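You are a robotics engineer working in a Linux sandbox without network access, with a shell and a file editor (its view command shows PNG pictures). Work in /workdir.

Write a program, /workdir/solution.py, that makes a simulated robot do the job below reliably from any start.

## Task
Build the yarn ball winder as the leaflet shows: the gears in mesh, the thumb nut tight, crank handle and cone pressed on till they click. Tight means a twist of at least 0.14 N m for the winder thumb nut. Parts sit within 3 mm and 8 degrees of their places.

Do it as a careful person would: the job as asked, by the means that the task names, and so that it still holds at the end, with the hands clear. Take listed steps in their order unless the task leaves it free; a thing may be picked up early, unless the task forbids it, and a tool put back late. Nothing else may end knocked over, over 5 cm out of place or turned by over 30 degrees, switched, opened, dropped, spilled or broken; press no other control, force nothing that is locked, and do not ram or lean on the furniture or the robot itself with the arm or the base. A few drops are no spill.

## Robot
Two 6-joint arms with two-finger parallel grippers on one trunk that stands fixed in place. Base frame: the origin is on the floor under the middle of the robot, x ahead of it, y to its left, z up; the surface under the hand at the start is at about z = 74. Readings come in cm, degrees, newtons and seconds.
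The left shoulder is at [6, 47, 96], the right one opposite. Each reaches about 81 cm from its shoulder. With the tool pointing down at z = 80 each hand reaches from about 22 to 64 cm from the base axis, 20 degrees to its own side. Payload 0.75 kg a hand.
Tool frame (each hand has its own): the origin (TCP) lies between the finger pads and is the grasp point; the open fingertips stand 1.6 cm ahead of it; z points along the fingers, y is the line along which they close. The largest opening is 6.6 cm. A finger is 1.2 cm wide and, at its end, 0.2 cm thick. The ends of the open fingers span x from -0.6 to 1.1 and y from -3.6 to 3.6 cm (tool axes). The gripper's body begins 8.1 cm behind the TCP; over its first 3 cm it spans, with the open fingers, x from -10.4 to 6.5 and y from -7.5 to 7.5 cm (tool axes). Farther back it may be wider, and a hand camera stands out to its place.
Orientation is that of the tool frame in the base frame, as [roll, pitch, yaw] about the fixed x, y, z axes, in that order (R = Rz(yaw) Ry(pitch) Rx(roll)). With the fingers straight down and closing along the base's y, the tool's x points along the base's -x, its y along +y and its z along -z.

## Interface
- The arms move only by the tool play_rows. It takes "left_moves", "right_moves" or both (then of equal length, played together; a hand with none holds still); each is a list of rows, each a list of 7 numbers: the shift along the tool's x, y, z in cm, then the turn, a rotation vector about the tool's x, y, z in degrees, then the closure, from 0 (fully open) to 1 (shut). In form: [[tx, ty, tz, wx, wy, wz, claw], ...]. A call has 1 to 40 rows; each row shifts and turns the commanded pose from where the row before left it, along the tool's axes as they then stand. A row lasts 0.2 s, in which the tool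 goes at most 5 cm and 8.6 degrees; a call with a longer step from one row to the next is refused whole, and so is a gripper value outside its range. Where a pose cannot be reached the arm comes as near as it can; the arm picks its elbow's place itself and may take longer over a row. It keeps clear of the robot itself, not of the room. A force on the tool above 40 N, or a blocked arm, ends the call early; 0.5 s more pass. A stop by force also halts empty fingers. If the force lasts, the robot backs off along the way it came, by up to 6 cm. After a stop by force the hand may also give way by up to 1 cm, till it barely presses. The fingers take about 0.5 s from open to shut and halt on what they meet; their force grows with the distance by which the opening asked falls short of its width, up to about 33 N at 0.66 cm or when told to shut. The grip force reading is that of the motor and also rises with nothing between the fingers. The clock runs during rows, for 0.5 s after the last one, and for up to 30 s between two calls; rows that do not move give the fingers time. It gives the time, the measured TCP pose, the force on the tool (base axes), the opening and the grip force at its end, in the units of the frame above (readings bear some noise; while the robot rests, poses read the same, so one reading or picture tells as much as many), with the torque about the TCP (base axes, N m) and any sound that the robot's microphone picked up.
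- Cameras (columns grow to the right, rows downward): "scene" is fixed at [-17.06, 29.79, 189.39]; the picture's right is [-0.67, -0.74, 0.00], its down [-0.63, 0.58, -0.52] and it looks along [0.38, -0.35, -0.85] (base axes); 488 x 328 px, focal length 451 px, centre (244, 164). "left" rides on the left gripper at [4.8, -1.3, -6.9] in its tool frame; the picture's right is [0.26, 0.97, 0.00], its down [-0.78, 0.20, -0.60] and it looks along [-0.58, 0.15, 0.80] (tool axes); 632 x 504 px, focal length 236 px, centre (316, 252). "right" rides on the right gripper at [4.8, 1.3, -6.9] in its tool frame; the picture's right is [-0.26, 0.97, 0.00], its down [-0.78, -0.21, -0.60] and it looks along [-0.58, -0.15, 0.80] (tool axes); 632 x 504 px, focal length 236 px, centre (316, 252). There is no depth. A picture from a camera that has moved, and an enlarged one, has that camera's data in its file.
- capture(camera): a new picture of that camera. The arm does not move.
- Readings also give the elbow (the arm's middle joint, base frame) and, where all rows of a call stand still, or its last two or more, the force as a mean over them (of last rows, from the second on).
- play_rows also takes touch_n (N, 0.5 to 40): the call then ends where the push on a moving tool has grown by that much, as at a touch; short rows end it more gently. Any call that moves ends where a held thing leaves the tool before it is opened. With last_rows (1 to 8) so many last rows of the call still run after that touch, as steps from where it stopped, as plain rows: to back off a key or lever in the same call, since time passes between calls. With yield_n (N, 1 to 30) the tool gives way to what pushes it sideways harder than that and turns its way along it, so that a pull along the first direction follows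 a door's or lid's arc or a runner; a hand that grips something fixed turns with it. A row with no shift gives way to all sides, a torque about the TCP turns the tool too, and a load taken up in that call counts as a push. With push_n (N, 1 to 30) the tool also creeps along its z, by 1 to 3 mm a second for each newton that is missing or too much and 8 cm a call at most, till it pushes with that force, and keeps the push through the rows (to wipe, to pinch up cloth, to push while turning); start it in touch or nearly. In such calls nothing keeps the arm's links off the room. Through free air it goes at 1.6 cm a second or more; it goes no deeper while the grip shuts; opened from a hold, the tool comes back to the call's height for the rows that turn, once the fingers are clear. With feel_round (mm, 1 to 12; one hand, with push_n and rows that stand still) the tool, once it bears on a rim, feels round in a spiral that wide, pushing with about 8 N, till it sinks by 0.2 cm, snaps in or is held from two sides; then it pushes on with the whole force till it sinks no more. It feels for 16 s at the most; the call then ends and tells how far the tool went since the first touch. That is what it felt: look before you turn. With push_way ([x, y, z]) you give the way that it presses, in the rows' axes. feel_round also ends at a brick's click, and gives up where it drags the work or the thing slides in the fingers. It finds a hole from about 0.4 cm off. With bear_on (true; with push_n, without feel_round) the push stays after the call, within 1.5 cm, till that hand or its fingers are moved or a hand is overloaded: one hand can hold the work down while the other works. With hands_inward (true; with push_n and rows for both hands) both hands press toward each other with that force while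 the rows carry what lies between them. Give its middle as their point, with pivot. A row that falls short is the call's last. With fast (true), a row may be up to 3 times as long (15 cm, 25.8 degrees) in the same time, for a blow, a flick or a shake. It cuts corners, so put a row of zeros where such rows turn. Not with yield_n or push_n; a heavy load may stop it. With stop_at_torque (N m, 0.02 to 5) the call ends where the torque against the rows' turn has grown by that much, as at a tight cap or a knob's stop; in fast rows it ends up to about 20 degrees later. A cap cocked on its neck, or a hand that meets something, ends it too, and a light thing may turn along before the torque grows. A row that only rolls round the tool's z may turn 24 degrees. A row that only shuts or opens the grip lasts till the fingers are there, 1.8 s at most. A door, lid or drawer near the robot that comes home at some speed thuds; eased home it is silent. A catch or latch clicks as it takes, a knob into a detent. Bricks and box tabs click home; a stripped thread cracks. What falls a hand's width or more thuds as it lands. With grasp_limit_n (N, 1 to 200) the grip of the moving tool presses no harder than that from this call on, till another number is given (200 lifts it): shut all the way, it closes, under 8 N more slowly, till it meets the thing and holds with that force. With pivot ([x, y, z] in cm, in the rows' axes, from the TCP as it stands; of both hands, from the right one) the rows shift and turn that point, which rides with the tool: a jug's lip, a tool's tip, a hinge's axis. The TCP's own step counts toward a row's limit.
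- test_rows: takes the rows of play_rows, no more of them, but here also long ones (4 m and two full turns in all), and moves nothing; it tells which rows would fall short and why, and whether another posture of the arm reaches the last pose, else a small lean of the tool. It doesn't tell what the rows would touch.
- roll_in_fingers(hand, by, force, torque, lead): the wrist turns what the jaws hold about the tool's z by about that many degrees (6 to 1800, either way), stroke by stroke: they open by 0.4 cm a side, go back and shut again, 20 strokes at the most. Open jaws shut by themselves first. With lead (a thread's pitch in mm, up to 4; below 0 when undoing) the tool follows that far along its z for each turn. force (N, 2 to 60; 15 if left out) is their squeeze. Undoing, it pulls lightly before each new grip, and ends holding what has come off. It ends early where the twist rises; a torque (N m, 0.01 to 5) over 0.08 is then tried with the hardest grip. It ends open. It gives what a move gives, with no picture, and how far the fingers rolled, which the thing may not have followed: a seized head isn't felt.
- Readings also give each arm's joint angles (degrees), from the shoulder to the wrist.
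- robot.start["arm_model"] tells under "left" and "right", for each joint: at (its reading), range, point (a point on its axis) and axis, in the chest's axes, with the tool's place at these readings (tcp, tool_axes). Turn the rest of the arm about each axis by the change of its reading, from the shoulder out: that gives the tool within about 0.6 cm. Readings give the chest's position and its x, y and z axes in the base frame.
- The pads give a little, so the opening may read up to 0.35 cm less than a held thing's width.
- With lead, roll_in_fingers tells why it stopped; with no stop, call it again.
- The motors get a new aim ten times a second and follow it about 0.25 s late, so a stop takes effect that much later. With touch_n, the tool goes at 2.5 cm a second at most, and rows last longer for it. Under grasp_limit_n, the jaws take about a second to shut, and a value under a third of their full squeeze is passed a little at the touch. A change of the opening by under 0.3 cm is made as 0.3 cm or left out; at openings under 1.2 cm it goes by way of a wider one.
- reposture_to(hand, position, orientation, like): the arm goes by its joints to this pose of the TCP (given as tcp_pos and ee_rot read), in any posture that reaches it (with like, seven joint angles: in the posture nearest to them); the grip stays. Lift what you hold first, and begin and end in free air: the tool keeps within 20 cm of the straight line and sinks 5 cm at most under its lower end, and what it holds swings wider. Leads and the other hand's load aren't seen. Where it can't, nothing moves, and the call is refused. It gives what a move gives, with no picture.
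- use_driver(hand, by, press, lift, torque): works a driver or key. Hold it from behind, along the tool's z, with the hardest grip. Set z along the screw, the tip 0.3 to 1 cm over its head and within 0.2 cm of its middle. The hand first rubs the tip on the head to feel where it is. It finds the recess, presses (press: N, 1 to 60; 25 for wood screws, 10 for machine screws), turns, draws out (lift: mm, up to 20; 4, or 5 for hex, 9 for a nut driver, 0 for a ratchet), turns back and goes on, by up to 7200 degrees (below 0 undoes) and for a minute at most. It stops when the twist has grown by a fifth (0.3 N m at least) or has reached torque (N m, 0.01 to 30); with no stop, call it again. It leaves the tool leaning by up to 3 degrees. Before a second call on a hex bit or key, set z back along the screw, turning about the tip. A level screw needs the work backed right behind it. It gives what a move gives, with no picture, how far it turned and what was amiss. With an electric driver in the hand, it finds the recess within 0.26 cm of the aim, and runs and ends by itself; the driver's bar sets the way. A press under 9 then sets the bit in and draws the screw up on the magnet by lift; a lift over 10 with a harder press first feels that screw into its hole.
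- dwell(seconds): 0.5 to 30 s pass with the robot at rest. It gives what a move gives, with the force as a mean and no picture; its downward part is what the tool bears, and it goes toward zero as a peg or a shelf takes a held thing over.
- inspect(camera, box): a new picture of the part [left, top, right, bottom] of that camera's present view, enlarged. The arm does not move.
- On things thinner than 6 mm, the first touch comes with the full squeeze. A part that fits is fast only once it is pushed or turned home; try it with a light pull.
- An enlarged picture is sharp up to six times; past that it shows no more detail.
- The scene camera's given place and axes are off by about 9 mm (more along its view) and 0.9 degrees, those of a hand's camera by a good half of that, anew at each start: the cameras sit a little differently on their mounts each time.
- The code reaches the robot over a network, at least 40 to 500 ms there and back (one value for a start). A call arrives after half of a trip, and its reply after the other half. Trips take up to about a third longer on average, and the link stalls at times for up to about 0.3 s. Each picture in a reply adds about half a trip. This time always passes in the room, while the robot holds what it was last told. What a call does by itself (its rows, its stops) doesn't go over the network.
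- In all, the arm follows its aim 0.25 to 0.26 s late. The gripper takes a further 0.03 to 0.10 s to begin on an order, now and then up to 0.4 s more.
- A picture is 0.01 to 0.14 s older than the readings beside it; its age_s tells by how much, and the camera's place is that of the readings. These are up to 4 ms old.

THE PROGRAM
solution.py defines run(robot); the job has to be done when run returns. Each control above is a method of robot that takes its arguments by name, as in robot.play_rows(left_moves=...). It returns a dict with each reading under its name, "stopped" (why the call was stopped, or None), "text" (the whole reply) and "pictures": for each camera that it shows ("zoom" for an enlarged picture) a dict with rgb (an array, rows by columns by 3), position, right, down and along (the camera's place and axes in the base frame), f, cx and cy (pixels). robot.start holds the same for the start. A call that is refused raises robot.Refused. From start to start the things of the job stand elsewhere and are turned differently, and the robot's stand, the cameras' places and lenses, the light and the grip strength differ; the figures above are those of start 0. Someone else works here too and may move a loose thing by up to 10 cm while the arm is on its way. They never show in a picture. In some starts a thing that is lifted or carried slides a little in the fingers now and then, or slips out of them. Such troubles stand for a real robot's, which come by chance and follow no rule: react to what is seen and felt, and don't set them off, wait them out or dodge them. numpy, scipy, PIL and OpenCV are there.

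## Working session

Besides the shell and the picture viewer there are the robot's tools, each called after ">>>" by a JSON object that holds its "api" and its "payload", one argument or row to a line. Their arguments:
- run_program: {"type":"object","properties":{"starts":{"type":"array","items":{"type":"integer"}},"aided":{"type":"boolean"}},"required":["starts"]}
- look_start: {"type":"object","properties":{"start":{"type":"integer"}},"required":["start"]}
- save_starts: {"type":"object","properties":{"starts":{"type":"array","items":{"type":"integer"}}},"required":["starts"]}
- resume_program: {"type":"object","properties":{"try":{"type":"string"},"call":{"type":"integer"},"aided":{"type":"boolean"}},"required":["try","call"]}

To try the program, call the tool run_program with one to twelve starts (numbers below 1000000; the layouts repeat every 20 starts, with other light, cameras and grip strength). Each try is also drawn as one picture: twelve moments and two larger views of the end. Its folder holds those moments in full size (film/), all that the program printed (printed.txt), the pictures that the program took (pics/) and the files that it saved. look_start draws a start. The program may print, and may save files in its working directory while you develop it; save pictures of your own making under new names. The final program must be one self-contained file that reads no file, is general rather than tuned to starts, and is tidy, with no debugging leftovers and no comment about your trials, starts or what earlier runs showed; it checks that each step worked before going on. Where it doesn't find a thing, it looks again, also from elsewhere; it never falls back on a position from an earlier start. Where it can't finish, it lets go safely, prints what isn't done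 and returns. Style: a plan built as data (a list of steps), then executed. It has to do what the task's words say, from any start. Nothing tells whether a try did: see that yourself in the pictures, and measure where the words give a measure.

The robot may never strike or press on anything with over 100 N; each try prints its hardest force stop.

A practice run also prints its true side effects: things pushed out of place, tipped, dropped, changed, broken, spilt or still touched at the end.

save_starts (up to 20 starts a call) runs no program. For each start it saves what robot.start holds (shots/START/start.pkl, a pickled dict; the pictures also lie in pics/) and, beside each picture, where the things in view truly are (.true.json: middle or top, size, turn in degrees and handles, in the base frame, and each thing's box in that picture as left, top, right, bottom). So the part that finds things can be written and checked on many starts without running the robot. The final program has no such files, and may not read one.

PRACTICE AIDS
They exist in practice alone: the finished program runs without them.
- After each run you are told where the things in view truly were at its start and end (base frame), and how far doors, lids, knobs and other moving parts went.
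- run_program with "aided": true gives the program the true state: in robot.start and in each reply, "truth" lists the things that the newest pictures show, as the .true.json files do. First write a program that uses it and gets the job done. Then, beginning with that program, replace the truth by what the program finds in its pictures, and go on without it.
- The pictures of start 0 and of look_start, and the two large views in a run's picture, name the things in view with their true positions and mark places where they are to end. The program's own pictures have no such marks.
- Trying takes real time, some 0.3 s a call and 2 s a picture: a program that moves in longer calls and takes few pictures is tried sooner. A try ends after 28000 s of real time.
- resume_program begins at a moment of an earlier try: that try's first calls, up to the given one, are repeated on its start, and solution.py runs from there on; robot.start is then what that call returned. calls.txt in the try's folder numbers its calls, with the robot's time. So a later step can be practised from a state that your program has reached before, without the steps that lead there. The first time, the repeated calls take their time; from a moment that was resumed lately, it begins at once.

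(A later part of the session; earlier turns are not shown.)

View /workdir/v/m.png

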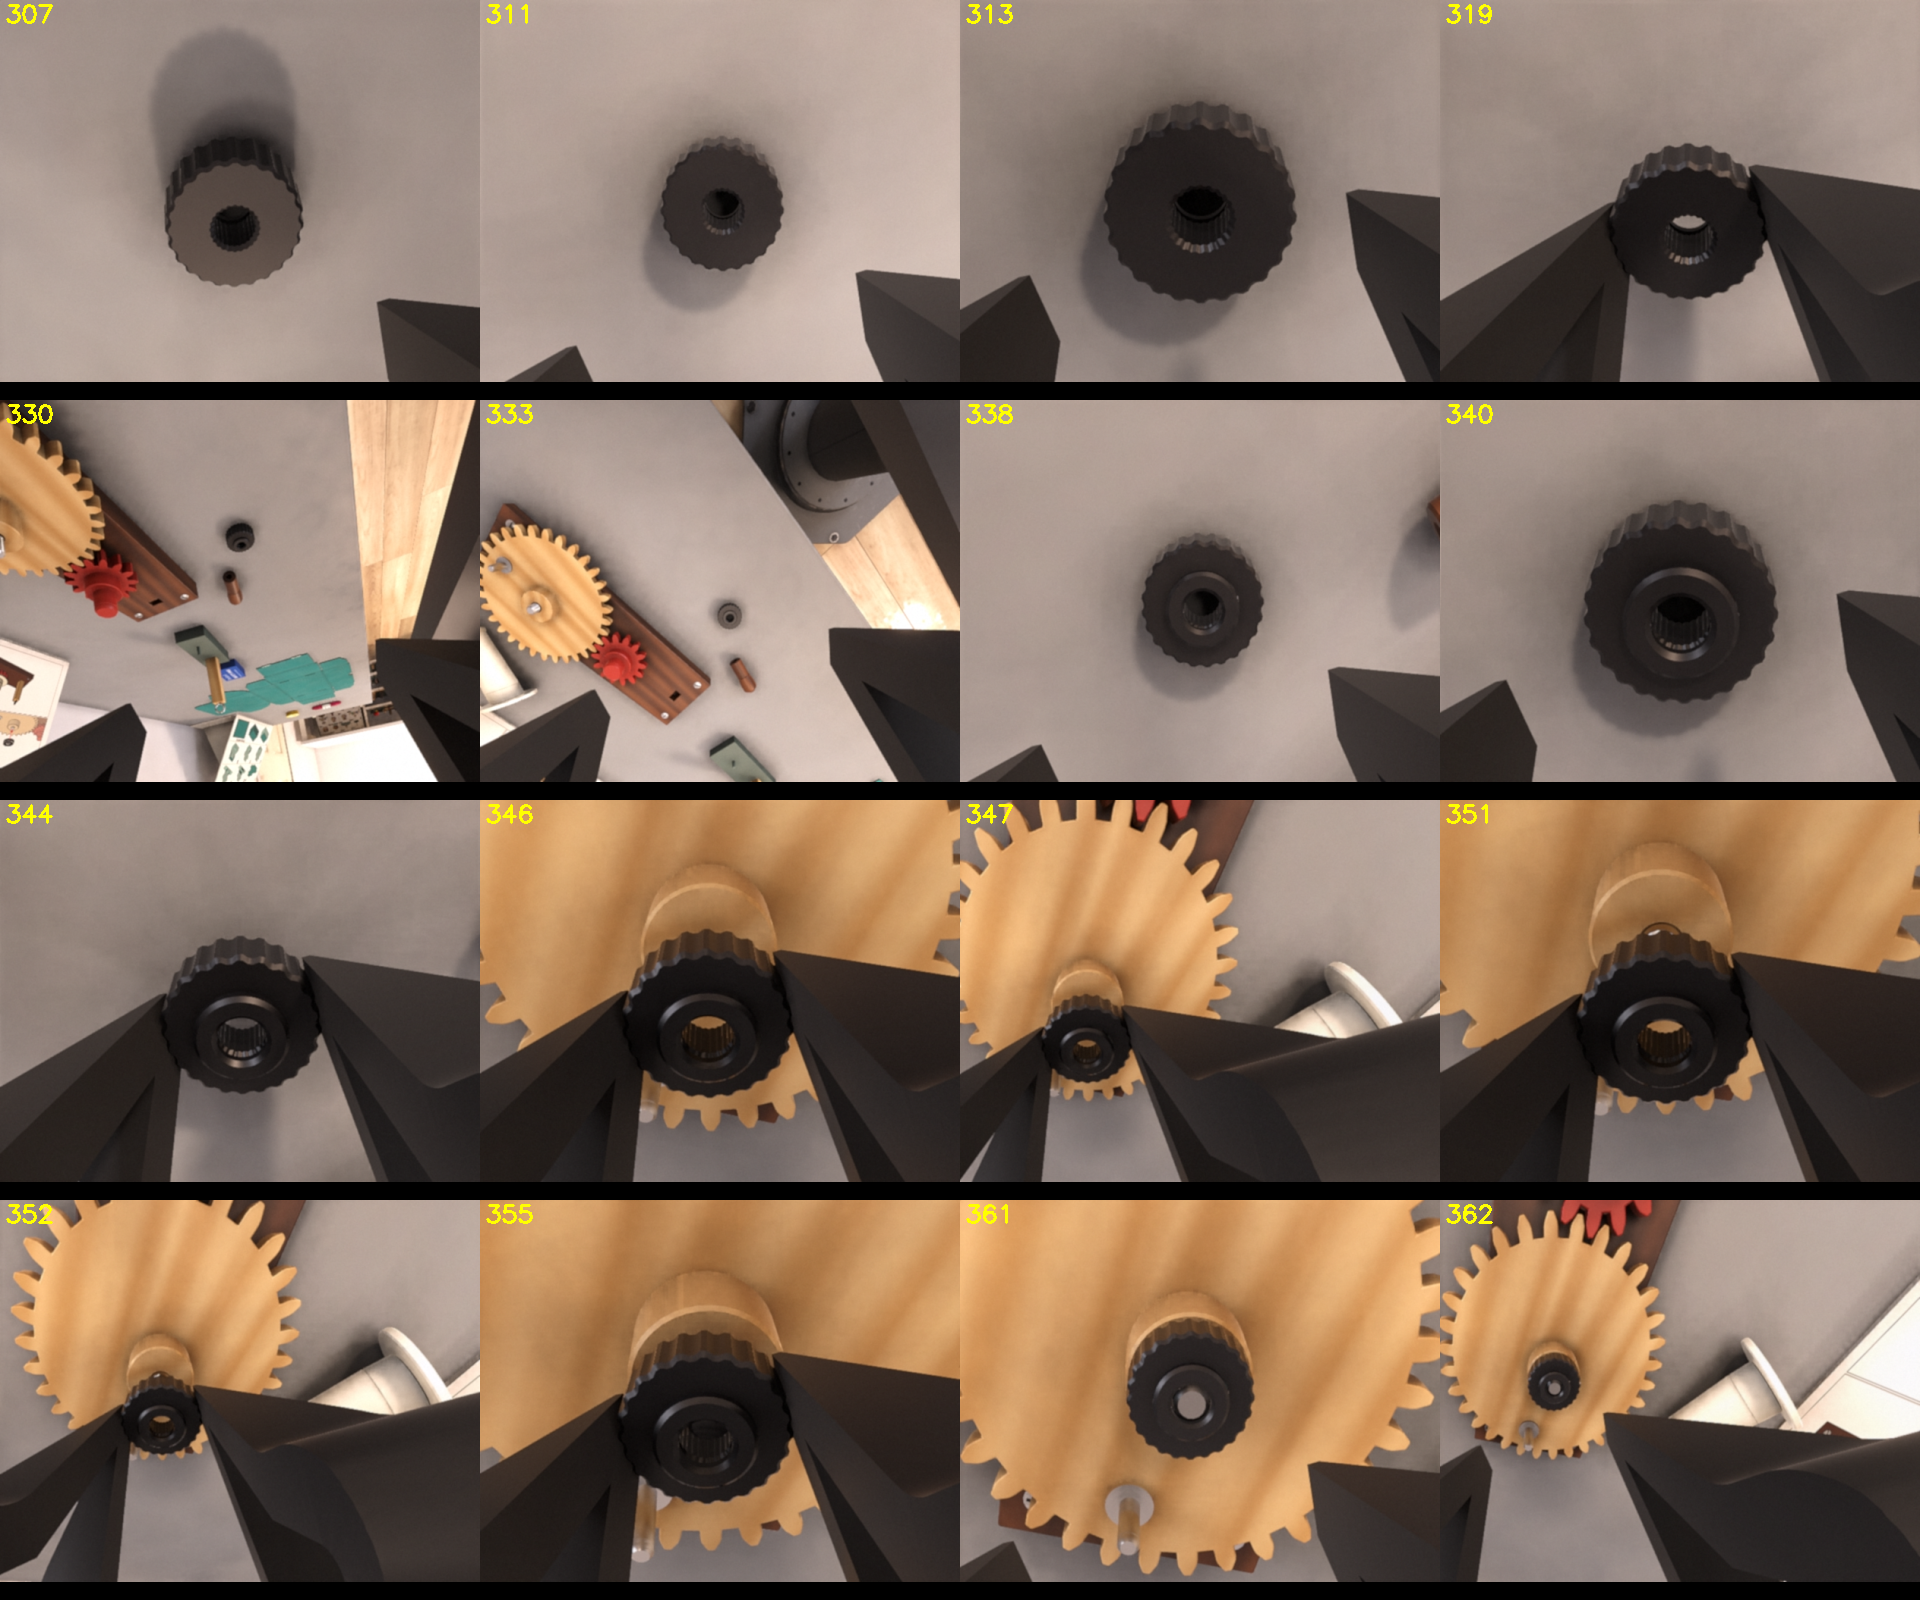

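```bash
cd /workdir && cat m/d_vision.py && sed -n '1,132p' m/e_things.py && cat m/l_steps.py m/w_plan.py
```

```text
# ---------------------------------------------------------------- measuring in pictures

GAMMA = 2.2
Fit = namedtuple("Fit", "pose weight score count")


def camera_of(picture):
    axes = np.array([picture["right"], picture["down"], picture["along"]], float).T
    return frame(Rotation.from_matrix(axes).as_matrix(), picture["position"])


def sample(image, pixels):
    pixels = pixels.astype(np.float32) - 0.5
    return cv2.remap(image, pixels[..., 0], pixels[..., 1], cv2.INTER_LINEAR, borderMode=cv2.BORDER_REPLICATE)


class View:
    """A picture from a hand camera. Its pose follows the arm's calibration as that improves."""

    def __init__(self, arm, picture):
        self.arm, self.joints = arm, arm.joints
        self.rgb = np.asarray(picture["rgb"])
        self.focal, self.centre = picture["f"], np.array([picture["cx"], picture["cy"]])
        self.fingers = finger_solids(arm.opening)
        self.light = cv2.GaussianBlur((self.rgb.astype(np.float32) + 4) ** GAMMA, (0, 0), 0.8)
        self.soft = cv2.GaussianBlur(np.sqrt(self.rgb.astype(np.float32) + 4), (0, 0), 0.8)
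        self.grains = {}
        self.update()

    def update(self):
        self.tool = self.arm.tool_at(self.joints, self.arm.errors)
        self.camera = self.tool @ self.arm.mount(self.arm.errors)
        self.eye = self.camera[:3, 3]

    def pixels(self, points):
        local = apply(invert(self.camera), points)
        return local[..., :2] / np.maximum(local[..., 2:], 1e-3) * self.focal + self.centre

    def ray(self, pixel):
        return self.camera[:3, :3] @ np.r_[(pixel - self.centre) / self.focal, 1]

    def scale(self, point):
        """Pixels to the cm at that point."""
        return self.focal / max((point - self.eye) @ self.camera[:3, 2], 1)

    def shows(self, points, screens=(), past_fingers=True):
        """Which points lie in the picture and are hidden neither by the fingers nor by the screens."""
        pixels = self.pixels(points)
        shown = ((pixels > 3) & (pixels < np.array(self.rgb.shape[1::-1]) - 3)).all(1)
        solids = [(thing.shape, thing.pose, 0.03) for thing in screens]
        for shape, pose, margin in solids + [(self.fingers, self.tool, 0.1)] * past_fingers:
            back = invert(pose)
            shown[shown] = ~shape.hides(apply(back, points[shown]), apply(back, self.eye), margin)
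        return shown

    def edges(self, shape, pose, screens=()):
        """The shape's visible edge points: where they are, their pixels and their normals in the picture."""
        eye = apply(invert(pose), self.eye)
        points, tangents = shape.outline(eye)
        open_ = ~shape.hides(points, eye)
        points, tangents = apply(pose, points[open_]), tangents[open_] @ pose[:3, :3].T
        shown = self.shows(points, screens, past_fingers=bool(shape.faces))
        points, pixels = points[shown], self.pixels(points[shown])
        along = self.pixels(points + 1e-3 * tangents[shown]) - pixels
        return points, pixels, unit(along[:, ::-1] * [-1, 1])

    def nearest_edges(self, pixels, normals, sigma):
        """For each pixel, the offset along its normal to the likeliest edge, and that edge's strength."""
        steps = np.arange(-int(2.5 * sigma) - 3, int(2.5 * sigma) + 4)
        lines = pixels[:, None] + steps[None, :, None] * normals[:, None]
        profile = sum(sample(self.light, lines + k * normals[:, None, ::-1] * [1, -1]) for k in (-1.5, 0, 1.5)) / 3
        slope = np.linalg.norm(profile[:, 2:] - profile[:, :-2], axis=2)
        contrast = np.linalg.norm(profile[:, 3:-1] ** (0.5 / GAMMA) - profile[:, 1:-3] ** (0.5 / GAMMA), axis=2)
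        a, b, c = slope[:, :-2], slope[:, 1:-1], slope[:, 2:]
        offset = steps[2:-2] + np.clip(0.5 * (a - c) / np.minimum(a - 2 * b + c, -1e-6), -0.5, 0.5)
        strength = contrast ** 2 / (contrast ** 2 + 0.64) * ((b >= a) & (b > c))
        best = np.arange(len(pixels)), (strength * np.exp(-0.5 * (offset / sigma) ** 2)).argmax(1)
        return offset[best], strength[best]

    def grain(self, shrink=1, faint=0.3):
        """The direction of the edge at each pixel as a doubled angle, fading out where edges are faint."""
        if (shrink, faint) not in self.grains:
            image = cv2.resize(self.soft, None, fx=1 / shrink, fy=1 / shrink, interpolation=cv2.INTER_AREA)
            gx, gy = cv2.Sobel(image, -1, 1, 0) / 8, cv2.Sobel(image, -1, 0, 1) / 8
            xx, yy, xy = [product.sum(2) for product in (gx * gx, gy * gy, gx * gy)]
            grain = np.dstack([xx - yy, 2 * xy]) / (xx + yy + faint ** 2)[..., None]
            self.grains[shrink, faint] = cv2.GaussianBlur(grain, (0, 0), 0.6)
        return self.grains[shrink, faint]


def doubled(normals):
    return np.c_[normals[:, 0] ** 2 - normals[:, 1] ** 2, 2 * normals[:, 0] * normals[:, 1]].astype(np.float32)


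def search(view, shape, poses, reach, screens=(), level=True, faint=0.3):
    """Slides each pose across the picture by up to reach; returns the best places, best first.

    With level, the poses keep their height; without, their distance from the camera.
    """
    found = []
    scale = view.scale(apply(poses[len(poses) // 2], shape.middle))
    shrink = int(np.clip(max(scale * min(shape.radius, 3) / 22, scale * reach / 45), 1, 6))
    span = int(min(reach * scale / shrink, 70)) + 1
    grain = np.pad(view.grain(shrink, faint), ((span, span), (span, span), (0, 0)))
    for pose in poses:
        points, pixels, normals = view.edges(shape, pose, screens)
        if len(pixels) < 12:
            continue
        keep = np.random.default_rng(0).permutation(len(pixels))[:140]
        total = sum(grain[y:y + 2 * span + 1, x:x + 2 * span + 1] @ direction for (x, y), direction in
                    zip(np.minimum(pixels[keep] // shrink, np.array(grain.shape[1::-1]) - 2 * span - 1).astype(int),
                        doubled(normals[keep])))
        row, column = np.unravel_index(total.argmax(), total.shape)
        middle = points.mean(0)
        ray = view.ray(view.pixels(middle) + (np.array([column, row]) - span) * shrink)
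        axis = UP if level and unit(ray)[2] < -0.3 else view.camera[:3, 2]
        place = view.eye + ray * ((middle - view.eye) @ axis) / (ray @ axis)
        found.append((total.max() / (len(keep) + 10), shifted(pose, place - middle)))
    return [pose for _, pose in sorted(found, key=lambda item: -item[0])]


def fit(views, shape, start, weight, screens=(), prior=None, slack=0.2):
    """Moves the shape until its edges lie on those in the views.

    weight tells how firmly the pose is tied to prior, slack how far off (cm) start may be.
    The result has the weight that the pictures alone give, and how well the edges agree (up to 1).
    """
    pose, prior = start, start if prior is None else prior
    evidence = np.zeros((6, 6))
    for share in (1, 0.7, 0.5, 0.3, 0.2, 0, 0):
        centre = apply(pose, shape.middle)
        terms = []
        for view in views:
            points, pixels, normals = view.edges(shape, pose, screens)
            if len(points) < 6:
                continue
            sigma = np.clip(share * slack * view.scale(centre), 1.1, 14)
            offset, strength = view.nearest_edges(pixels, normals, sigma)
            local = apply(invert(view.camera), points)
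            across = np.c_[normals, -(normals * local[:, :2]).sum(1) / local[:, 2]] * view.focal / local[:, 2:]
            across = across @ view.camera[:3, :3].T
            terms.append(np.c_[across, np.cross(points - centre, across), offset] / (0.5 * sigma))
            terms[-1] = np.c_[terms[-1], strength * min(1, 80 / len(points))]
        if not terms:
            return Fit(pose, evidence, 0.0, 0)
        terms = np.concatenate(terms)
        slopes, offset, strength = terms[:, :6], terms[:, 6], terms[:, 7]
        step, pull = np.zeros(6), weight @ difference(prior, pose, centre)
        for _ in range(4):
            trust = strength / (1 + 0.7 * (offset - slopes @ step) ** 2) ** 2
            evidence = slopes.T * trust @ slopes
            step = np.linalg.solve(evidence + weight, slopes.T * trust @ offset + pull)
        pose = twist(step, centre) @ pose
    agreement = np.concatenate([agreement_in(view, shape, pose, screens) for view in views])
    return Fit(pose, evidence, agreement.sum() / (len(agreement) + 5), len(agreement))


def agreement_in(view, shape, pose, screens, faint=0.3):
    _, pixels, normals = view.edges(shape, pose, screens)
    return (sample(view.grain(1, faint), pixels[None])[0] * doubled(normals)).sum(1) if len(pixels) else np.zeros(0)


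# ---------------------------------------------------------------- the things of the job

# colour: ranges of log(red / green), log(green / blue) and log(green), each relative to the table.
# size: radius of the patch of colour that gives it away. rests: how it may lie on a flat top, the likeliest first.
# spins: the turns about its own axis that are worth trying. twins: how many such turns look much alike.
# grips: where the fingers may take it.
Kind = namedtuple("Kind", "name shape colour size rests spins twins grips", defaults=([0], 1, ()))

# height: where on the axis. width: the thing's width there. floor: the fingertips stay above this
# height of the upright thing. sides: from how many sides it can be taken. leans: of the fingers to its axis.
# skews: of the fingers to a lying rod. spare: the further opening that this needs.
# depth: how far the fingertips reach past the axis at most. cost: how much the grip is to be avoided.
Grip = namedtuple("Grip", "height width floor sides leans skews spare depth cost", defaults=((0,), 0, 1.6, 0))

BROWN = ((0.28, 1.0), (0.03, 0.8), (-3, 0.0))
TAN = ((0.1, 0.55), (0.25, 1.1), (-1, 1))
BRASS = ((-0.12, 0.6), (0.22, 3), (-1.2, 2))
RED = ((0.75, 3), (-0.4, 0.55), (-3, 0.3))
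BLACK = ((-0.25, 0.25), (-0.3, 0.3), (-4, -0.25))
CREAM = ((-0.2, 0.14), (-0.17, 0.35), (0.15, 2))
GREEN = ((-0.4, -0.07), (-0.08, 0.28), (-1.6, 0.1))

UPRIGHT = [frame()]
STEEP = (0, 8, 16, 24, 32, 40, 46, 52)
ANY_LEAN = STEEP + (58, 66, 74, 82, 90, 98, 106, 114, 122, 130, 138)
FROM_BELOW = tuple(180 - lean for lean in STEEP)


def lying(tilt, height, roll=0):
    return frame(rot_y(tilt * DEG) @ rot_z(roll * DEG), (0, 0, height))


GUIDE_IN_HOLDER = frame(place=(-3, 0, 1.8))
BASE = Kind("base", base_shape(), BROWN, 7, UPRIGHT, around(90)[:45], 2)
LEAFLET = Kind("leaflet", leaflet_shape(), CREAM, 12, UPRIGHT, np.arange(-115, -64, 3) * DEG)
FULL_HOLDER = Kind("holder", holder_shape().add(guide_shape(), GUIDE_IN_HOLDER), GREEN, 3.2, UPRIGHT, around(60))
HOLDER = Kind("holder", holder_shape(), GREEN, 3.2, UPRIGHT, around(60))
SPACER = Kind("spacer", spacer_shape(), BRASS, 1.1, [frame(), lying(90, 1.1)], grips=[Grip(1.0, 2.2, 0, 24, ANY_LEAN)])
NUT = Kind("thumb nut", nut_shape(), BLACK, 1.4, [frame(), lying(90, 1.42), lying(180, 1.3)], around(96)[:4],
           grips=[Grip(1.2, 2.8, 0.1, 24, ANY_LEAN), Grip(0.36, 2.8, -9, 24, FROM_BELOW, cost=1)])
SMALL_GEAR = Kind("small gear", small_gear_shape(), RED, 2.8, UPRIGHT, around(70)[:5],
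                  grips=[Grip(2.15, 3.2, 1.0, 28, STEEP)])
LARGE_GEAR = Kind("large gear", large_gear_shape(), TAN, 6.3, UPRIGHT, around(128)[:4], 32,
                  grips=[Grip(2.4, 3.0, 1.05, 32, STEEP)])
CRANK = Kind("crank handle", crank_shape(), BROWN, 1.4, [lying(87.3, 0.79), frame()],
             grips=[Grip(3.75, 1.92, 0, 48, ANY_LEAN), Grip(1.3, 1.58, 0, 24, ANY_LEAN, depth=0.6, cost=3),
                    Grip(2.45, 4.9, -9, 2, ANY_LEAN, skews=(90,), cost=4),
                    Grip(3.3, 1.8, 0, 2, ANY_LEAN, skews=(-48, -36, -24, 24, 36, 48), spare=2.2, cost=8)])
CONE = Kind("cone", cone_shape(), CREAM, 3.2, [lying(102, 3.42), frame()], grips=[Grip(6.2, 3.42, 0, 36, ANY_LEAN)])
GUIDE = Kind("yarn guide", guide_shape(), TAN, 1.8,
             [lying(90, 0.8 + 0.2 * (n % 2), 90 * n) for n in range(4)] + [lying(0, 1.6)], around(12)[:6],
             grips=[Grip(3.4, 1.9, 0, 4, ANY_LEAN), Grip(4.8, 1.9, 0, 4, ANY_LEAN, cost=0.5),
                    Grip(6.3, 1.9, 0, 4, ANY_LEAN, cost=1), Grip(6.3, 1.9, 0, 4, ANY_LEAN, depth=0.5, cost=2)])
TOOTHED = (NUT, SMALL_GEAR, LARGE_GEAR)


class Thing:
    """A thing and where it is: on its own, or carried by an arm or by another thing.

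    seat is set while a part is brought to its place on the winder, fitted once it is home there.
    halts counts how often it has been set down, misses how often it has failed to go in since then.
    tried holds the tool poses in which a hand has set out to take it without getting it.
    """

    def __init__(self, kind, pose):
        self.kind, self.shape, self.name = kind, kind.shape, kind.name
        self.seat, self.fitted, self.halts, self.misses, self.tried = None, False, 0, 0, []
        self.put(pose)

    def put(self, pose, carrier=None):
        self.carrier = carrier
        self.local = pose if carrier is None else invert(carrier.pose) @ pose

    @property
    def pose(self):
        return self.local if self.carrier is None else self.carrier.pose @ self.local

    @property
    def middle(self):
        return apply(self.pose, self.shape.middle)


def resting(kind, rest, place, heading=0.0):
    """The pose in which the thing rests with its middle over place."""
    pose = frame(rot_z(heading)) @ rest
    return shifted(pose, place - apply(pose, kind.shape.middle) * [1, 1, 0])


def attitudes(kind, rest):
    """The poses in this rest that are worth trying."""
    return [frame(rot_z(heading)) @ rest for heading in (kind.spins if abs(rest[2, 2]) > 0.99 else around(48))]


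def slants(kind):
    """Poses at a slant that are worth trying, as when the thing has fallen against another."""
    step, most = (6, 43) if kind is LARGE_GEAR else (12, 61) if kind is SMALL_GEAR else (15, 166)
    poses = [frame(rot_z(heading) @ rot_y(tilt * DEG) @ rot_z(spin - heading * (kind in TOOTHED)))
             for tilt in range(step, most, step) for heading in around(int(360 / step * np.sin(tilt * DEG)) + 1)
             for spin in (kind.spins if kind is not NUT else [0])]
    return [shifted(pose, -apply(pose, kind.shape.corners)[:, 2].min() * UP) for pose in poses]


def end_for_end(kind, pose):
    return pose @ twist(np.r_[0, 0, 0, 0, np.pi, 0], kind.shape.middle)


def levelled(kind, pose):
    """The same pose of a smooth round thing, but rolled so that its y axis is level. A spacer has no wrong end."""
    if kind is SPACER and pose[2, 2] < -0.7:
        pose = end_for_end(kind, pose)
    if kind not in (SPACER, CRANK, CONE) or tilt_of(pose) < 45 * DEG:
        return pose
    return frame(rot_z(np.arctan2(pose[1, 2], pose[0, 2])) @ rot_y(tilt_of(pose)), pose[:3, 3])


def rest_near(kind, pose, height=None):
    """The pose of resting, at that height if one is given, that is very near this pose; or None."""
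    middle = apply(pose, kind.shape.middle)
    for rest in kind.rests:
        spin = 0 if kind is GUIDE else np.arctan2(pose[2, 1], pose[2, 0]) - np.arctan2(rest[2, 1], rest[2, 0])
        up = pose[:3, :3] @ rot_z(spin) @ rest[2, :3]
        rise = 0 if height is None else height + apply(rest, kind.shape.middle)[2] - middle[2]
        if up[2] > np.cos(8 * DEG) and abs(rise) < 0.7:
            return twist(np.r_[rise * UP, np.cross(up, UP)], middle) @ pose
    return None


def settled(kind, pose):
    """The measured pose, put to rest on the table or on the base if it is very near that."""
    rests = [rest_near(kind, levelled(kind, pose), height) for height in (TABLE, TABLE + DECK)]
    return next((rest for rest in rests if rest is not None), levelled(kind, pose))


# ---------------------------------------------------------------- the steps

def make_room(bench):
    """Moves aside the parts that lie on the base, or that the growing winder would touch or shut in."""
    for _ in range(10):
        if bench.lost:
            seek_missing(bench)
        move = clearing_move(bench, [step.arguments for step in PLAN if step.arguments])
        if move is None:
            return
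        perform(bench, move)


def count_as_fitted(bench, part):
    put_on_seat(bench, part, 0)
    part.fitted = True


def slide_on(bench, kind, seat):
    count_as_fitted(bench, put_on(bench, kind, seat))


def screw_on(bench, kind, seat):
    nut = put_on(bench, kind, seat)
    screw_down(bench, nut)
    if height_over_seat(bench, nut) > 0.3:
        raise Setback("the thumb nut has jammed too high up")
    count_as_fitted(bench, nut)


def press_on(bench, kind, seat):
    part = put_on(bench, kind, seat)
    if not has_clicked(bench):
        press_home(bench, part)
    count_as_fitted(bench, part)


def clear_hands(bench):
    """Puts down whatever is still held, and takes both hands away."""
    arm, part = bench.arm, bench.arm.held
    if part:
        move = move_aside(bench, part)
        if move:
            set_down(bench, move)
        else:
            drop = TABLE - apply(part.pose, part.shape.corners)[:, 2].min()
            arm.glide(shifted(arm.pose, drop * UP), step=0.3)
            let_go(arm, arm.opening + 1)
            withdraw(bench)
    bench.travel(arm, PARKING[arm.side])


# ---------------------------------------------------------------- the plan

Step = namedtuple("Step", "title action arguments", defaults=((),))

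PLAN = [
    Step("find the base and the parts", survey),
    Step("make room around the base", make_room),
    Step("spacer on the plain axle", slide_on, (SPACER, Seat("base", (*PLAIN_AXLE, DECK), 4.17, any_turn))),
    Step("spacer on the threaded axle", slide_on, (SPACER, Seat("base", (*THREADED_AXLE, DECK), 5.1, any_turn))),
    Step("large gear on the threaded axle", slide_on,
         (LARGE_GEAR, Seat("base", (*THREADED_AXLE, DECK + 1), 4.1, pin_outwards))),
    Step("small gear on the plain axle, in mesh", slide_on,
         (SMALL_GEAR, Seat("base", (*PLAIN_AXLE, DECK + 1), 3.17, in_mesh))),
    Step("thumb nut screwed on tight", screw_on,
         (NUT, Seat("base", (*THREADED_AXLE, DECK + 3.87), 1.23, any_turn, catch=0.83, lean=6))),
    Step("crank handle pressed on to the large gear's pin", press_on,
         (CRANK, Seat("large gear", (*CRANK_PIN, 1.2), 2.2, any_turn, catch=0.12))),
    Step("cone pressed on to the small gear", press_on,
         (CONE, Seat("small gear", (0, 0, 2.15), 1.85, any_turn, catch=0.2))),
    Step("yarn guide in its slot", slide_on, (GUIDE, Seat("base", (*MORTISE, DECK), 1.6, either_way))),
]
LAST_STEP = Step("hands clear", clear_hands)
TRIES = 10


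def carry_out(bench, step, after_setback=False):
    """Does the step, trying again after each setback; returns whether it got done."""
    for _ in range(TRIES):
        try:
            if after_setback:
                recover(bench)
            step.action(bench, *step.arguments)
            return True
        except Exception as setback:  # whatever it is, the hands still have to end up clear
            print(f"{step.title}: {setback}")
            note("SETBACK", str(setback)[:150] if isinstance(setback, Setback) else traceback.format_exc())
            after_setback = True
    return False


def run(robot):
    bench = Bench(robot)
    left = list(PLAN)
    while left and carry_out(bench, left[0]):
        left.pop(0)
    if not carry_out(bench, LAST_STEP, after_setback=bool(left)):
        left.append(LAST_STEP)
    print("Not done: " + "; ".join(step.title for step in left) if left else "The winder is built.")
```

```bash
cd /workdir && ls -t t*.py | head -20; grep -l by_collar t*.py; grep -n "NUT\b" m/*.py | cut -c1-170; cat runs/043_start114/pics/338_zoom.json; cat t80.py; cat final.sh build.sh
```

```text
t86.py
t85.py
t84.py
t83.py
t82.py
t81.py
t80.py
t79.py
t78.py
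t77.py
t76.py
t75.py
t74.py
t73.py
t72.py
t71.py
t70.py
t67.py
t66.py
t65.py
m/e_things.py:40:NUT = Kind("thumb nut", nut_shape(), BLACK, 1.4, [frame(), lying(90, 1.42), lying(180, 1.3)], around(96)[:4],
m/e_things.py:55:TOOTHED = (NUT, SMALL_GEAR, LARGE_GEAR)
m/e_things.py:100:             for spin in (kind.spins if kind is not NUT else [0])]
m/f_finding.py:133:            score = all_round(view, kind.shape, found.pose, screens) if kind in (SPACER, NUT) else found.score
m/h_looking.py:11:WANTED = ((LARGE_GEAR, 1), (HOLDER, 1), (GUIDE, 1), (SMALL_GEAR, 1), (CONE, 1), (SPACER, 2), (NUT, 1), (CRANK, 1))
m/j_handling.py:35:    collar_seen = pose if facing < 0 else end_for_end(NUT, pose)
m/j_handling.py:39:    return pose if (facing < 0) == (agreement.mean() > 0.3) else end_for_end(NUT, pose)
m/j_handling.py:56:    pose = by_collar(view, found.pose, screens) if kind is NUT else found.pose
m/w_plan.py:17:         (NUT, Seat("base", (*THREADED_AXLE, DECK + 3.87), 1.23, any_turn, catch=0.83, lean=6))),
{"position": [33.26, 0.4, 90.25], "right": [0.7753, 0.6315, 0.0002], "down": [0.4945, -0.6072, 0.622], "along": [0.3929, -0.4821, -0.7831], "f": 818.6, "cx": 319.5, "cy": 599.3, "age_s": 0.047}import ast,re,collections
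src=open('solution.py').read(); tree=ast.parse(src)
loads=collections.Counter(n.id for n in ast.walk(tree) if isinstance(n,ast.Name) and isinstance(n.ctx,ast.Load))
attrs=collections.Counter(n.attr for n in ast.walk(tree) if isinstance(n,ast.Attribute) and isinstance(n.ctx,ast.Load))
for n in tree.body:
    names=[n.name] if isinstance(n,(ast.FunctionDef,ast.ClassDef)) else [x.id for t in getattr(n,'targets',[]) for x in ast.walk(t) if isinstance(x,ast.Name)]
    for x in names:
        if not loads[x]: print('unused',x)
    if isinstance(n,ast.ClassDef):
        for m in n.body:
            if isinstance(m,ast.FunctionDef) and not attrs[m.name] and m.name!='__init__': print('unused method',m.name)
for n in ast.walk(tree):
    if isinstance(n,ast.Attribute) and isinstance(n.ctx,ast.Store) and not attrs[n.attr]: print('unused attr',n.attr)
    if isinstance(n,ast.FunctionDef):
        L={x.id for x in ast.walk(n) if isinstance(x,ast.Name) and isinstance(x.ctx,ast.Load)}
        S={x.id for x in ast.walk(n) if isinstance(x,ast.Name) and isinstance(x.ctx,ast.Store)}|{a.arg for a in n.args.args}
        if S-L-{'_','self'}: print(n.name,S-L-{'_','self'})
import builtins
defined={x.id for x in ast.walk(tree) if isinstance(x,ast.Name) and isinstance(x.ctx,ast.Store)}|{x.name for x in ast.walk(tree) if isinstance(x,(ast.FunctionDef,ast.ClassDef,ast.ExceptHandler))}|{a.arg for a in ast.walk(tree) if isinstance(a,ast.arg)}|{(a.asname or a.name) for a in ast.walk(tree) if isinstance(a,ast.alias)}|set(dir(builtins))
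print('undefined',set(loads)-defined)
for i,(a,b,c,d) in enumerate(zip(*[src.split('\n')[k:] for k in range(4)])):
    if d.startswith('# -----') and not (b=='' and c=='' and a!=''): print('spacing',i+4,d)
#!/bin/bash
cd /workdir && cat m/[a-w]_*.py | grep -v '^ *note(' > solution.py && python -m py_compile solution.py
#!/bin/bash
# usage: build.sh [extra files...]  -> solution.py
cd /workdir && cat m/[a-w]_*.py "$@" > solution.py && python -m py_compile solution.py
```

```bash
cd /workdir && grep -n -A14 "def nut_shape" m/b_shapes.py; sed -n 1,125p m/b_shapes.py; grep -l -i collar t*.py x_*.py m/x_* 2>/dev/null; ls m; du -sh runs; ls runs | wc -l; sed -n 1,60p m/g_bench.py
```

```text
139:def nut_shape():
140-    """The rim has 24 lobes; its edge points lie on the crests and in the troughs by turns."""
141-    shape = Shape().lathe([(0.8, 0), (0.8, 0.36), (1.36, 0.36), (1.36, 1.22)], outline=0)
142-    radii = np.tile([1.43, 1.37], 24)
143-    return shape.ring(radii, 0.36, 48).ring(radii, 1.22, 48).ring(0.52, 1.3, 24).ring(0.76, 0, 24)
144-
145-
146-def small_gear_shape():
147-    shape = Shape().lathe([(3.15, 0), (3.15, 1)], outline=0)
148-    shape.teeth(14, [(2.28, 0.3), (2.6, 0.324), (2.85, 0.268), (3.15, 0.104)], 1)
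149-    shape.lathe([(1.6, 1), (1.6, 2.15), (0.95, 2.15), (0.95, 3.45)], outline=4)
150-    shape.lathe([(1.02, 3.6), (0.85, 4)], outline=0)
151-    return shape.ring(1.6, 1).ring(1.6, 2.15).ring(0.95, 2.15, 20).ring(0.85, 4, 24)
152-
153-

# ---------------------------------------------------------------- models of the things

class Shape:
    """Convex solids, together with the edges that a camera can see on them."""

    def __init__(self):
        self.faces = []
        self.corners = np.zeros((0, 3))
        self.points = np.zeros((0, 3))
        self.tangents = np.zeros((0, 3))
        self.bulges = np.zeros(0)
        self.flanks = np.zeros((0, 6))

    @property
    def middle(self):
        return (self.corners.min(0) + self.corners.max(0)) / 2

    @property
    def radius(self):
        return np.linalg.norm(self.corners - self.middle, axis=1).max()

    def solid(self, corners):
        self.faces.append(np.unique(ConvexHull(corners).equations.round(5), axis=0))
        self.corners = np.r_[self.corners, corners]
        return self

    def box(self, xs, ys, zs):
        return self.solid([[x, y, z] for x in xs for y in ys for z in zs])

    def lathe(self, profile, at=(0, 0), outline=5):
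        """A turned body from (radius, z) pairs, with that many outline points for each stretch."""
        for (r0, z0), (r1, z1) in zip(profile, profile[1:]):
            if z1 > z0:
                self.solid(np.r_[circle(r0, z0, 16, at), circle(r1, z1, 16, at)])
                for t in (np.arange(outline) + 0.5) / max(outline, 1):
                    row = [*at, r0 + (r1 - r0) * t, z0 + (z1 - z0) * t, (r1 - r0) / (z1 - z0)]
                    self.flanks = np.r_[self.flanks, [row + [-1], row + [1]]]
        return self

    def edge(self, points, tangents, bulge=0.0):
        """With a bulge, the points are the core of a wire, whose outline is seen that far to one side."""
        self.points = np.r_[self.points, points]
        self.tangents = np.r_[self.tangents, unit(tangents)]
        self.bulges = np.r_[self.bulges, np.broadcast_to(bulge, len(points))]
        return self

    def loop(self, points, bulge=0.0):
        return self.edge(points, np.roll(points, -1, 0) - np.roll(points, 1, 0), bulge)

    def ring(self, radius, z, count=32, at=(0, 0)):
        return self.loop(circle(radius, z, count, at))

    def line(self, a, b, count):
        a, b = np.array(a, float), np.array(b, float)
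        return self.edge(a + np.outer((np.arange(count) + 0.5) / count, b - a), np.tile(b - a, (count, 1)))

    def rectangle(self, xs, ys, z, counts):
        for x in xs:
            self.line((x, ys[0], z), (x, ys[1], z), counts[1])
        for y in ys:
            self.line((xs[0], y, z), (xs[1], y, z), counts[0])
        return self

    def teeth(self, count, profile, z):
        """The outline of gear teeth, from (radius, half width) pairs."""
        for angle in around(count):
            for side in (-1, 1):
                flank = np.array([[r, side * w, z] for r, w in profile]) @ rot_z(angle).T
                for a, b in zip(flank, flank[1:]):
                    self.line(a, b, 1)
            self.edge([rot_z(angle) @ [profile[-1][0], 0, z]], rot_z(angle)[:, 1:2].T)
        return self

    def add(self, other, pose):
        """Takes in another shape that stands upright at this pose."""
        for faces in other.faces:
            normals = faces[:, :3] @ pose[:3, :3].T
            self.faces.append(np.c_[normals, faces[:, 3] - normals @ pose[:3, 3]])
        self.corners = np.r_[self.corners, apply(pose, other.corners)]
        flanks = other.flanks.copy()
        flanks[:, [0, 1, 3]] = apply(pose, flanks[:, [0, 1, 3]])
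        self.flanks = np.r_[self.flanks, flanks]
        return self.edge(apply(pose, other.points), other.tangents @ pose[:3, :3].T, other.bulges)

    def outline(self, eye):
        """Points and tangents of the edges, and of the turned bodies' outlines as seen from eye."""
        at, (radius, z, slope, side) = self.flanks[:, :2], self.flanks[:, 2:].T
        towards = eye[:2] - at
        cosine = (radius + slope * (eye[2] - z)) / np.linalg.norm(towards, axis=1)
        angle = np.arctan2(towards[:, 1], towards[:, 0]) + side * np.arccos(np.clip(cosine, -1, 1))
        out = np.c_[np.cos(angle), np.sin(angle)]
        real = abs(cosine) < 1
        points = np.c_[at + out * radius[:, None], z]
        tangents = unit(np.c_[out * slope[:, None], np.ones(len(z))])
        edges = self.points + self.bulges[:, None] * unit(np.cross(self.tangents, eye - self.points))
        return np.r_[edges, points[real]], np.r_[self.tangents, tangents[real]]

    def hides(self, points, eye, margin=-0.01):
        """Which of the points the solids, grown by margin, hide from the eye."""
        hidden = np.zeros(len(points), bool)
        for faces in self.faces:
            a = points @ faces[:, :3].T + faces[:, 3] - margin
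            b = faces[:, :3] @ eye + faces[:, 3] - margin
            crossing = a / np.where(a == b, 1e-9, a - b)
            enter = np.where((a > 0) & (b < 0), crossing, 0).max(1)
            leave = np.where((a < 0) & (b > 0), crossing, 1).min(1)
            hidden |= (enter < leave) & ~((a > 0) & (b > 0)).any(1)
        return hidden

    def distance(self, points):
        return np.min([(points @ faces[:, :3].T + faces[:, 3]).max(1) for faces in self.faces], axis=0)


DECK = 2.0
PLAIN_AXLE, THREADED_AXLE, MORTISE = (-3.025, 0), (6.21, 0), (-11.22, 0)
CRANK_PIN = (4.43, 0)


def base_shape():
    xs, ys = (-13.5, 13.5), (-4.5, 4.5)
    shape = Shape().box(xs, ys, (0, DECK)).rectangle(xs, ys, DECK, (36, 14)).rectangle(xs, ys, 0, (16, 8))
    for x in (-12.25, 12.25):
        for y in (-3.32, 3.32):
            shape.ring(0.44, DECK + 0.02, 10, (x, y))
t35.py
a_geometry.py
b_shapes.py
c_arm.py
d_vision.py
e_things.py
f_finding.py
g_bench.py
h_looking.py
i_planning.py
j_handling.py
k_fastening.py
l_steps.py
w_plan.py
11G	runs
154


# ---------------------------------------------------------------- moving among the things

WALL = -62.0
LOW_FLOOR, HIGH_FLOOR = TABLE - 0.3, TABLE + 12
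ROBOT_DECK = Kind("robot's deck", Shape().box((-20, 18.5), (-62, 62), (80.5, 83.5)), None, 0, UPRIGHT)
PARKING = {"left": hand_pose((27, 33, 106), -15, 0), "right": hand_pose((27, -36, 106), 15, 0)}
TRAVEL_LEVELS = (0, 79, 81, 83, 86, 90, 95, 100, 106)

# back: how far the hand first draws back along its fingers. aside: how far the way is then shifted.
# The room around the hand has to grow by widening for each cm that it is from either end, up to margin.
Detour = namedtuple("Detour", "back aside widening margin")
PLAIN_WAYS = [Detour(back, np.zeros(3), widening, 1) for back in (0, 8) for widening in (0.2, 0.03)]
ALL_WAYS = PLAIN_WAYS + [Detour(0, aside, 0.03, margin) for margin in (0.4, 0.1)
                         for aside in np.r_[np.zeros((1, 3)), circle(8, 0, 4)]]


class Bench:
    """The two arms and everything that is known to stand around them.

    arm is the one at work. The hands stay above floor, which is high while things are being sought.
    edge is the x at which the table begins. mirages are the places where a part was sought in vain.
    home is where the calibration put the base; each close look at the base may shift it a little from there.
    """

    def __init__(self, robot):
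        self.robot = robot
        self.arms = [Arm(robot, "right"), Arm(robot, "left")]
        self.things = [Thing(ROBOT_DECK, frame())]
        self.floor = HIGH_FLOOR
        self.base = self.home = self.edge = self.lost = None
        self.mirages = []

    def named(self, name):
        return [thing for thing in self.things if thing.name == name]

    def others(self, *left_out):
        return [thing for thing in self.things if thing not in left_out]

    def loose(self, kind=None):
        return [thing for thing in self.things if thing.kind.grips and not thing.fitted and kind in (None, thing.kind)]

    def times_in_vain(self, part):
        """How often such a part has been given up at this very place."""
        return sum(near_twins(part, other) for other in self.mirages)

    def lose(self, part):
        """Forgets where the part is, but for a hint as to where to look first."""
        part.put(part.pose)
        self.lost = part
        self.mirages.append(part)
        self.things = self.others(part, *self.named(HOLDER.name) * (part.kind is GUIDE))

    def room(self, tools, points, left_out=()):
        """For each tool pose, by how much the points (x, y, z, room needed) stay clear of everything."""
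        places = np.einsum("kij,nj->kni", tools[:, :3, :3], points[:, :3]) + tools[:, None, :3, 3]
        gaps = np.minimum(places[..., 2] - self.floor, places[..., 1] - WALL)
        for thing in self.others(*left_out):
```

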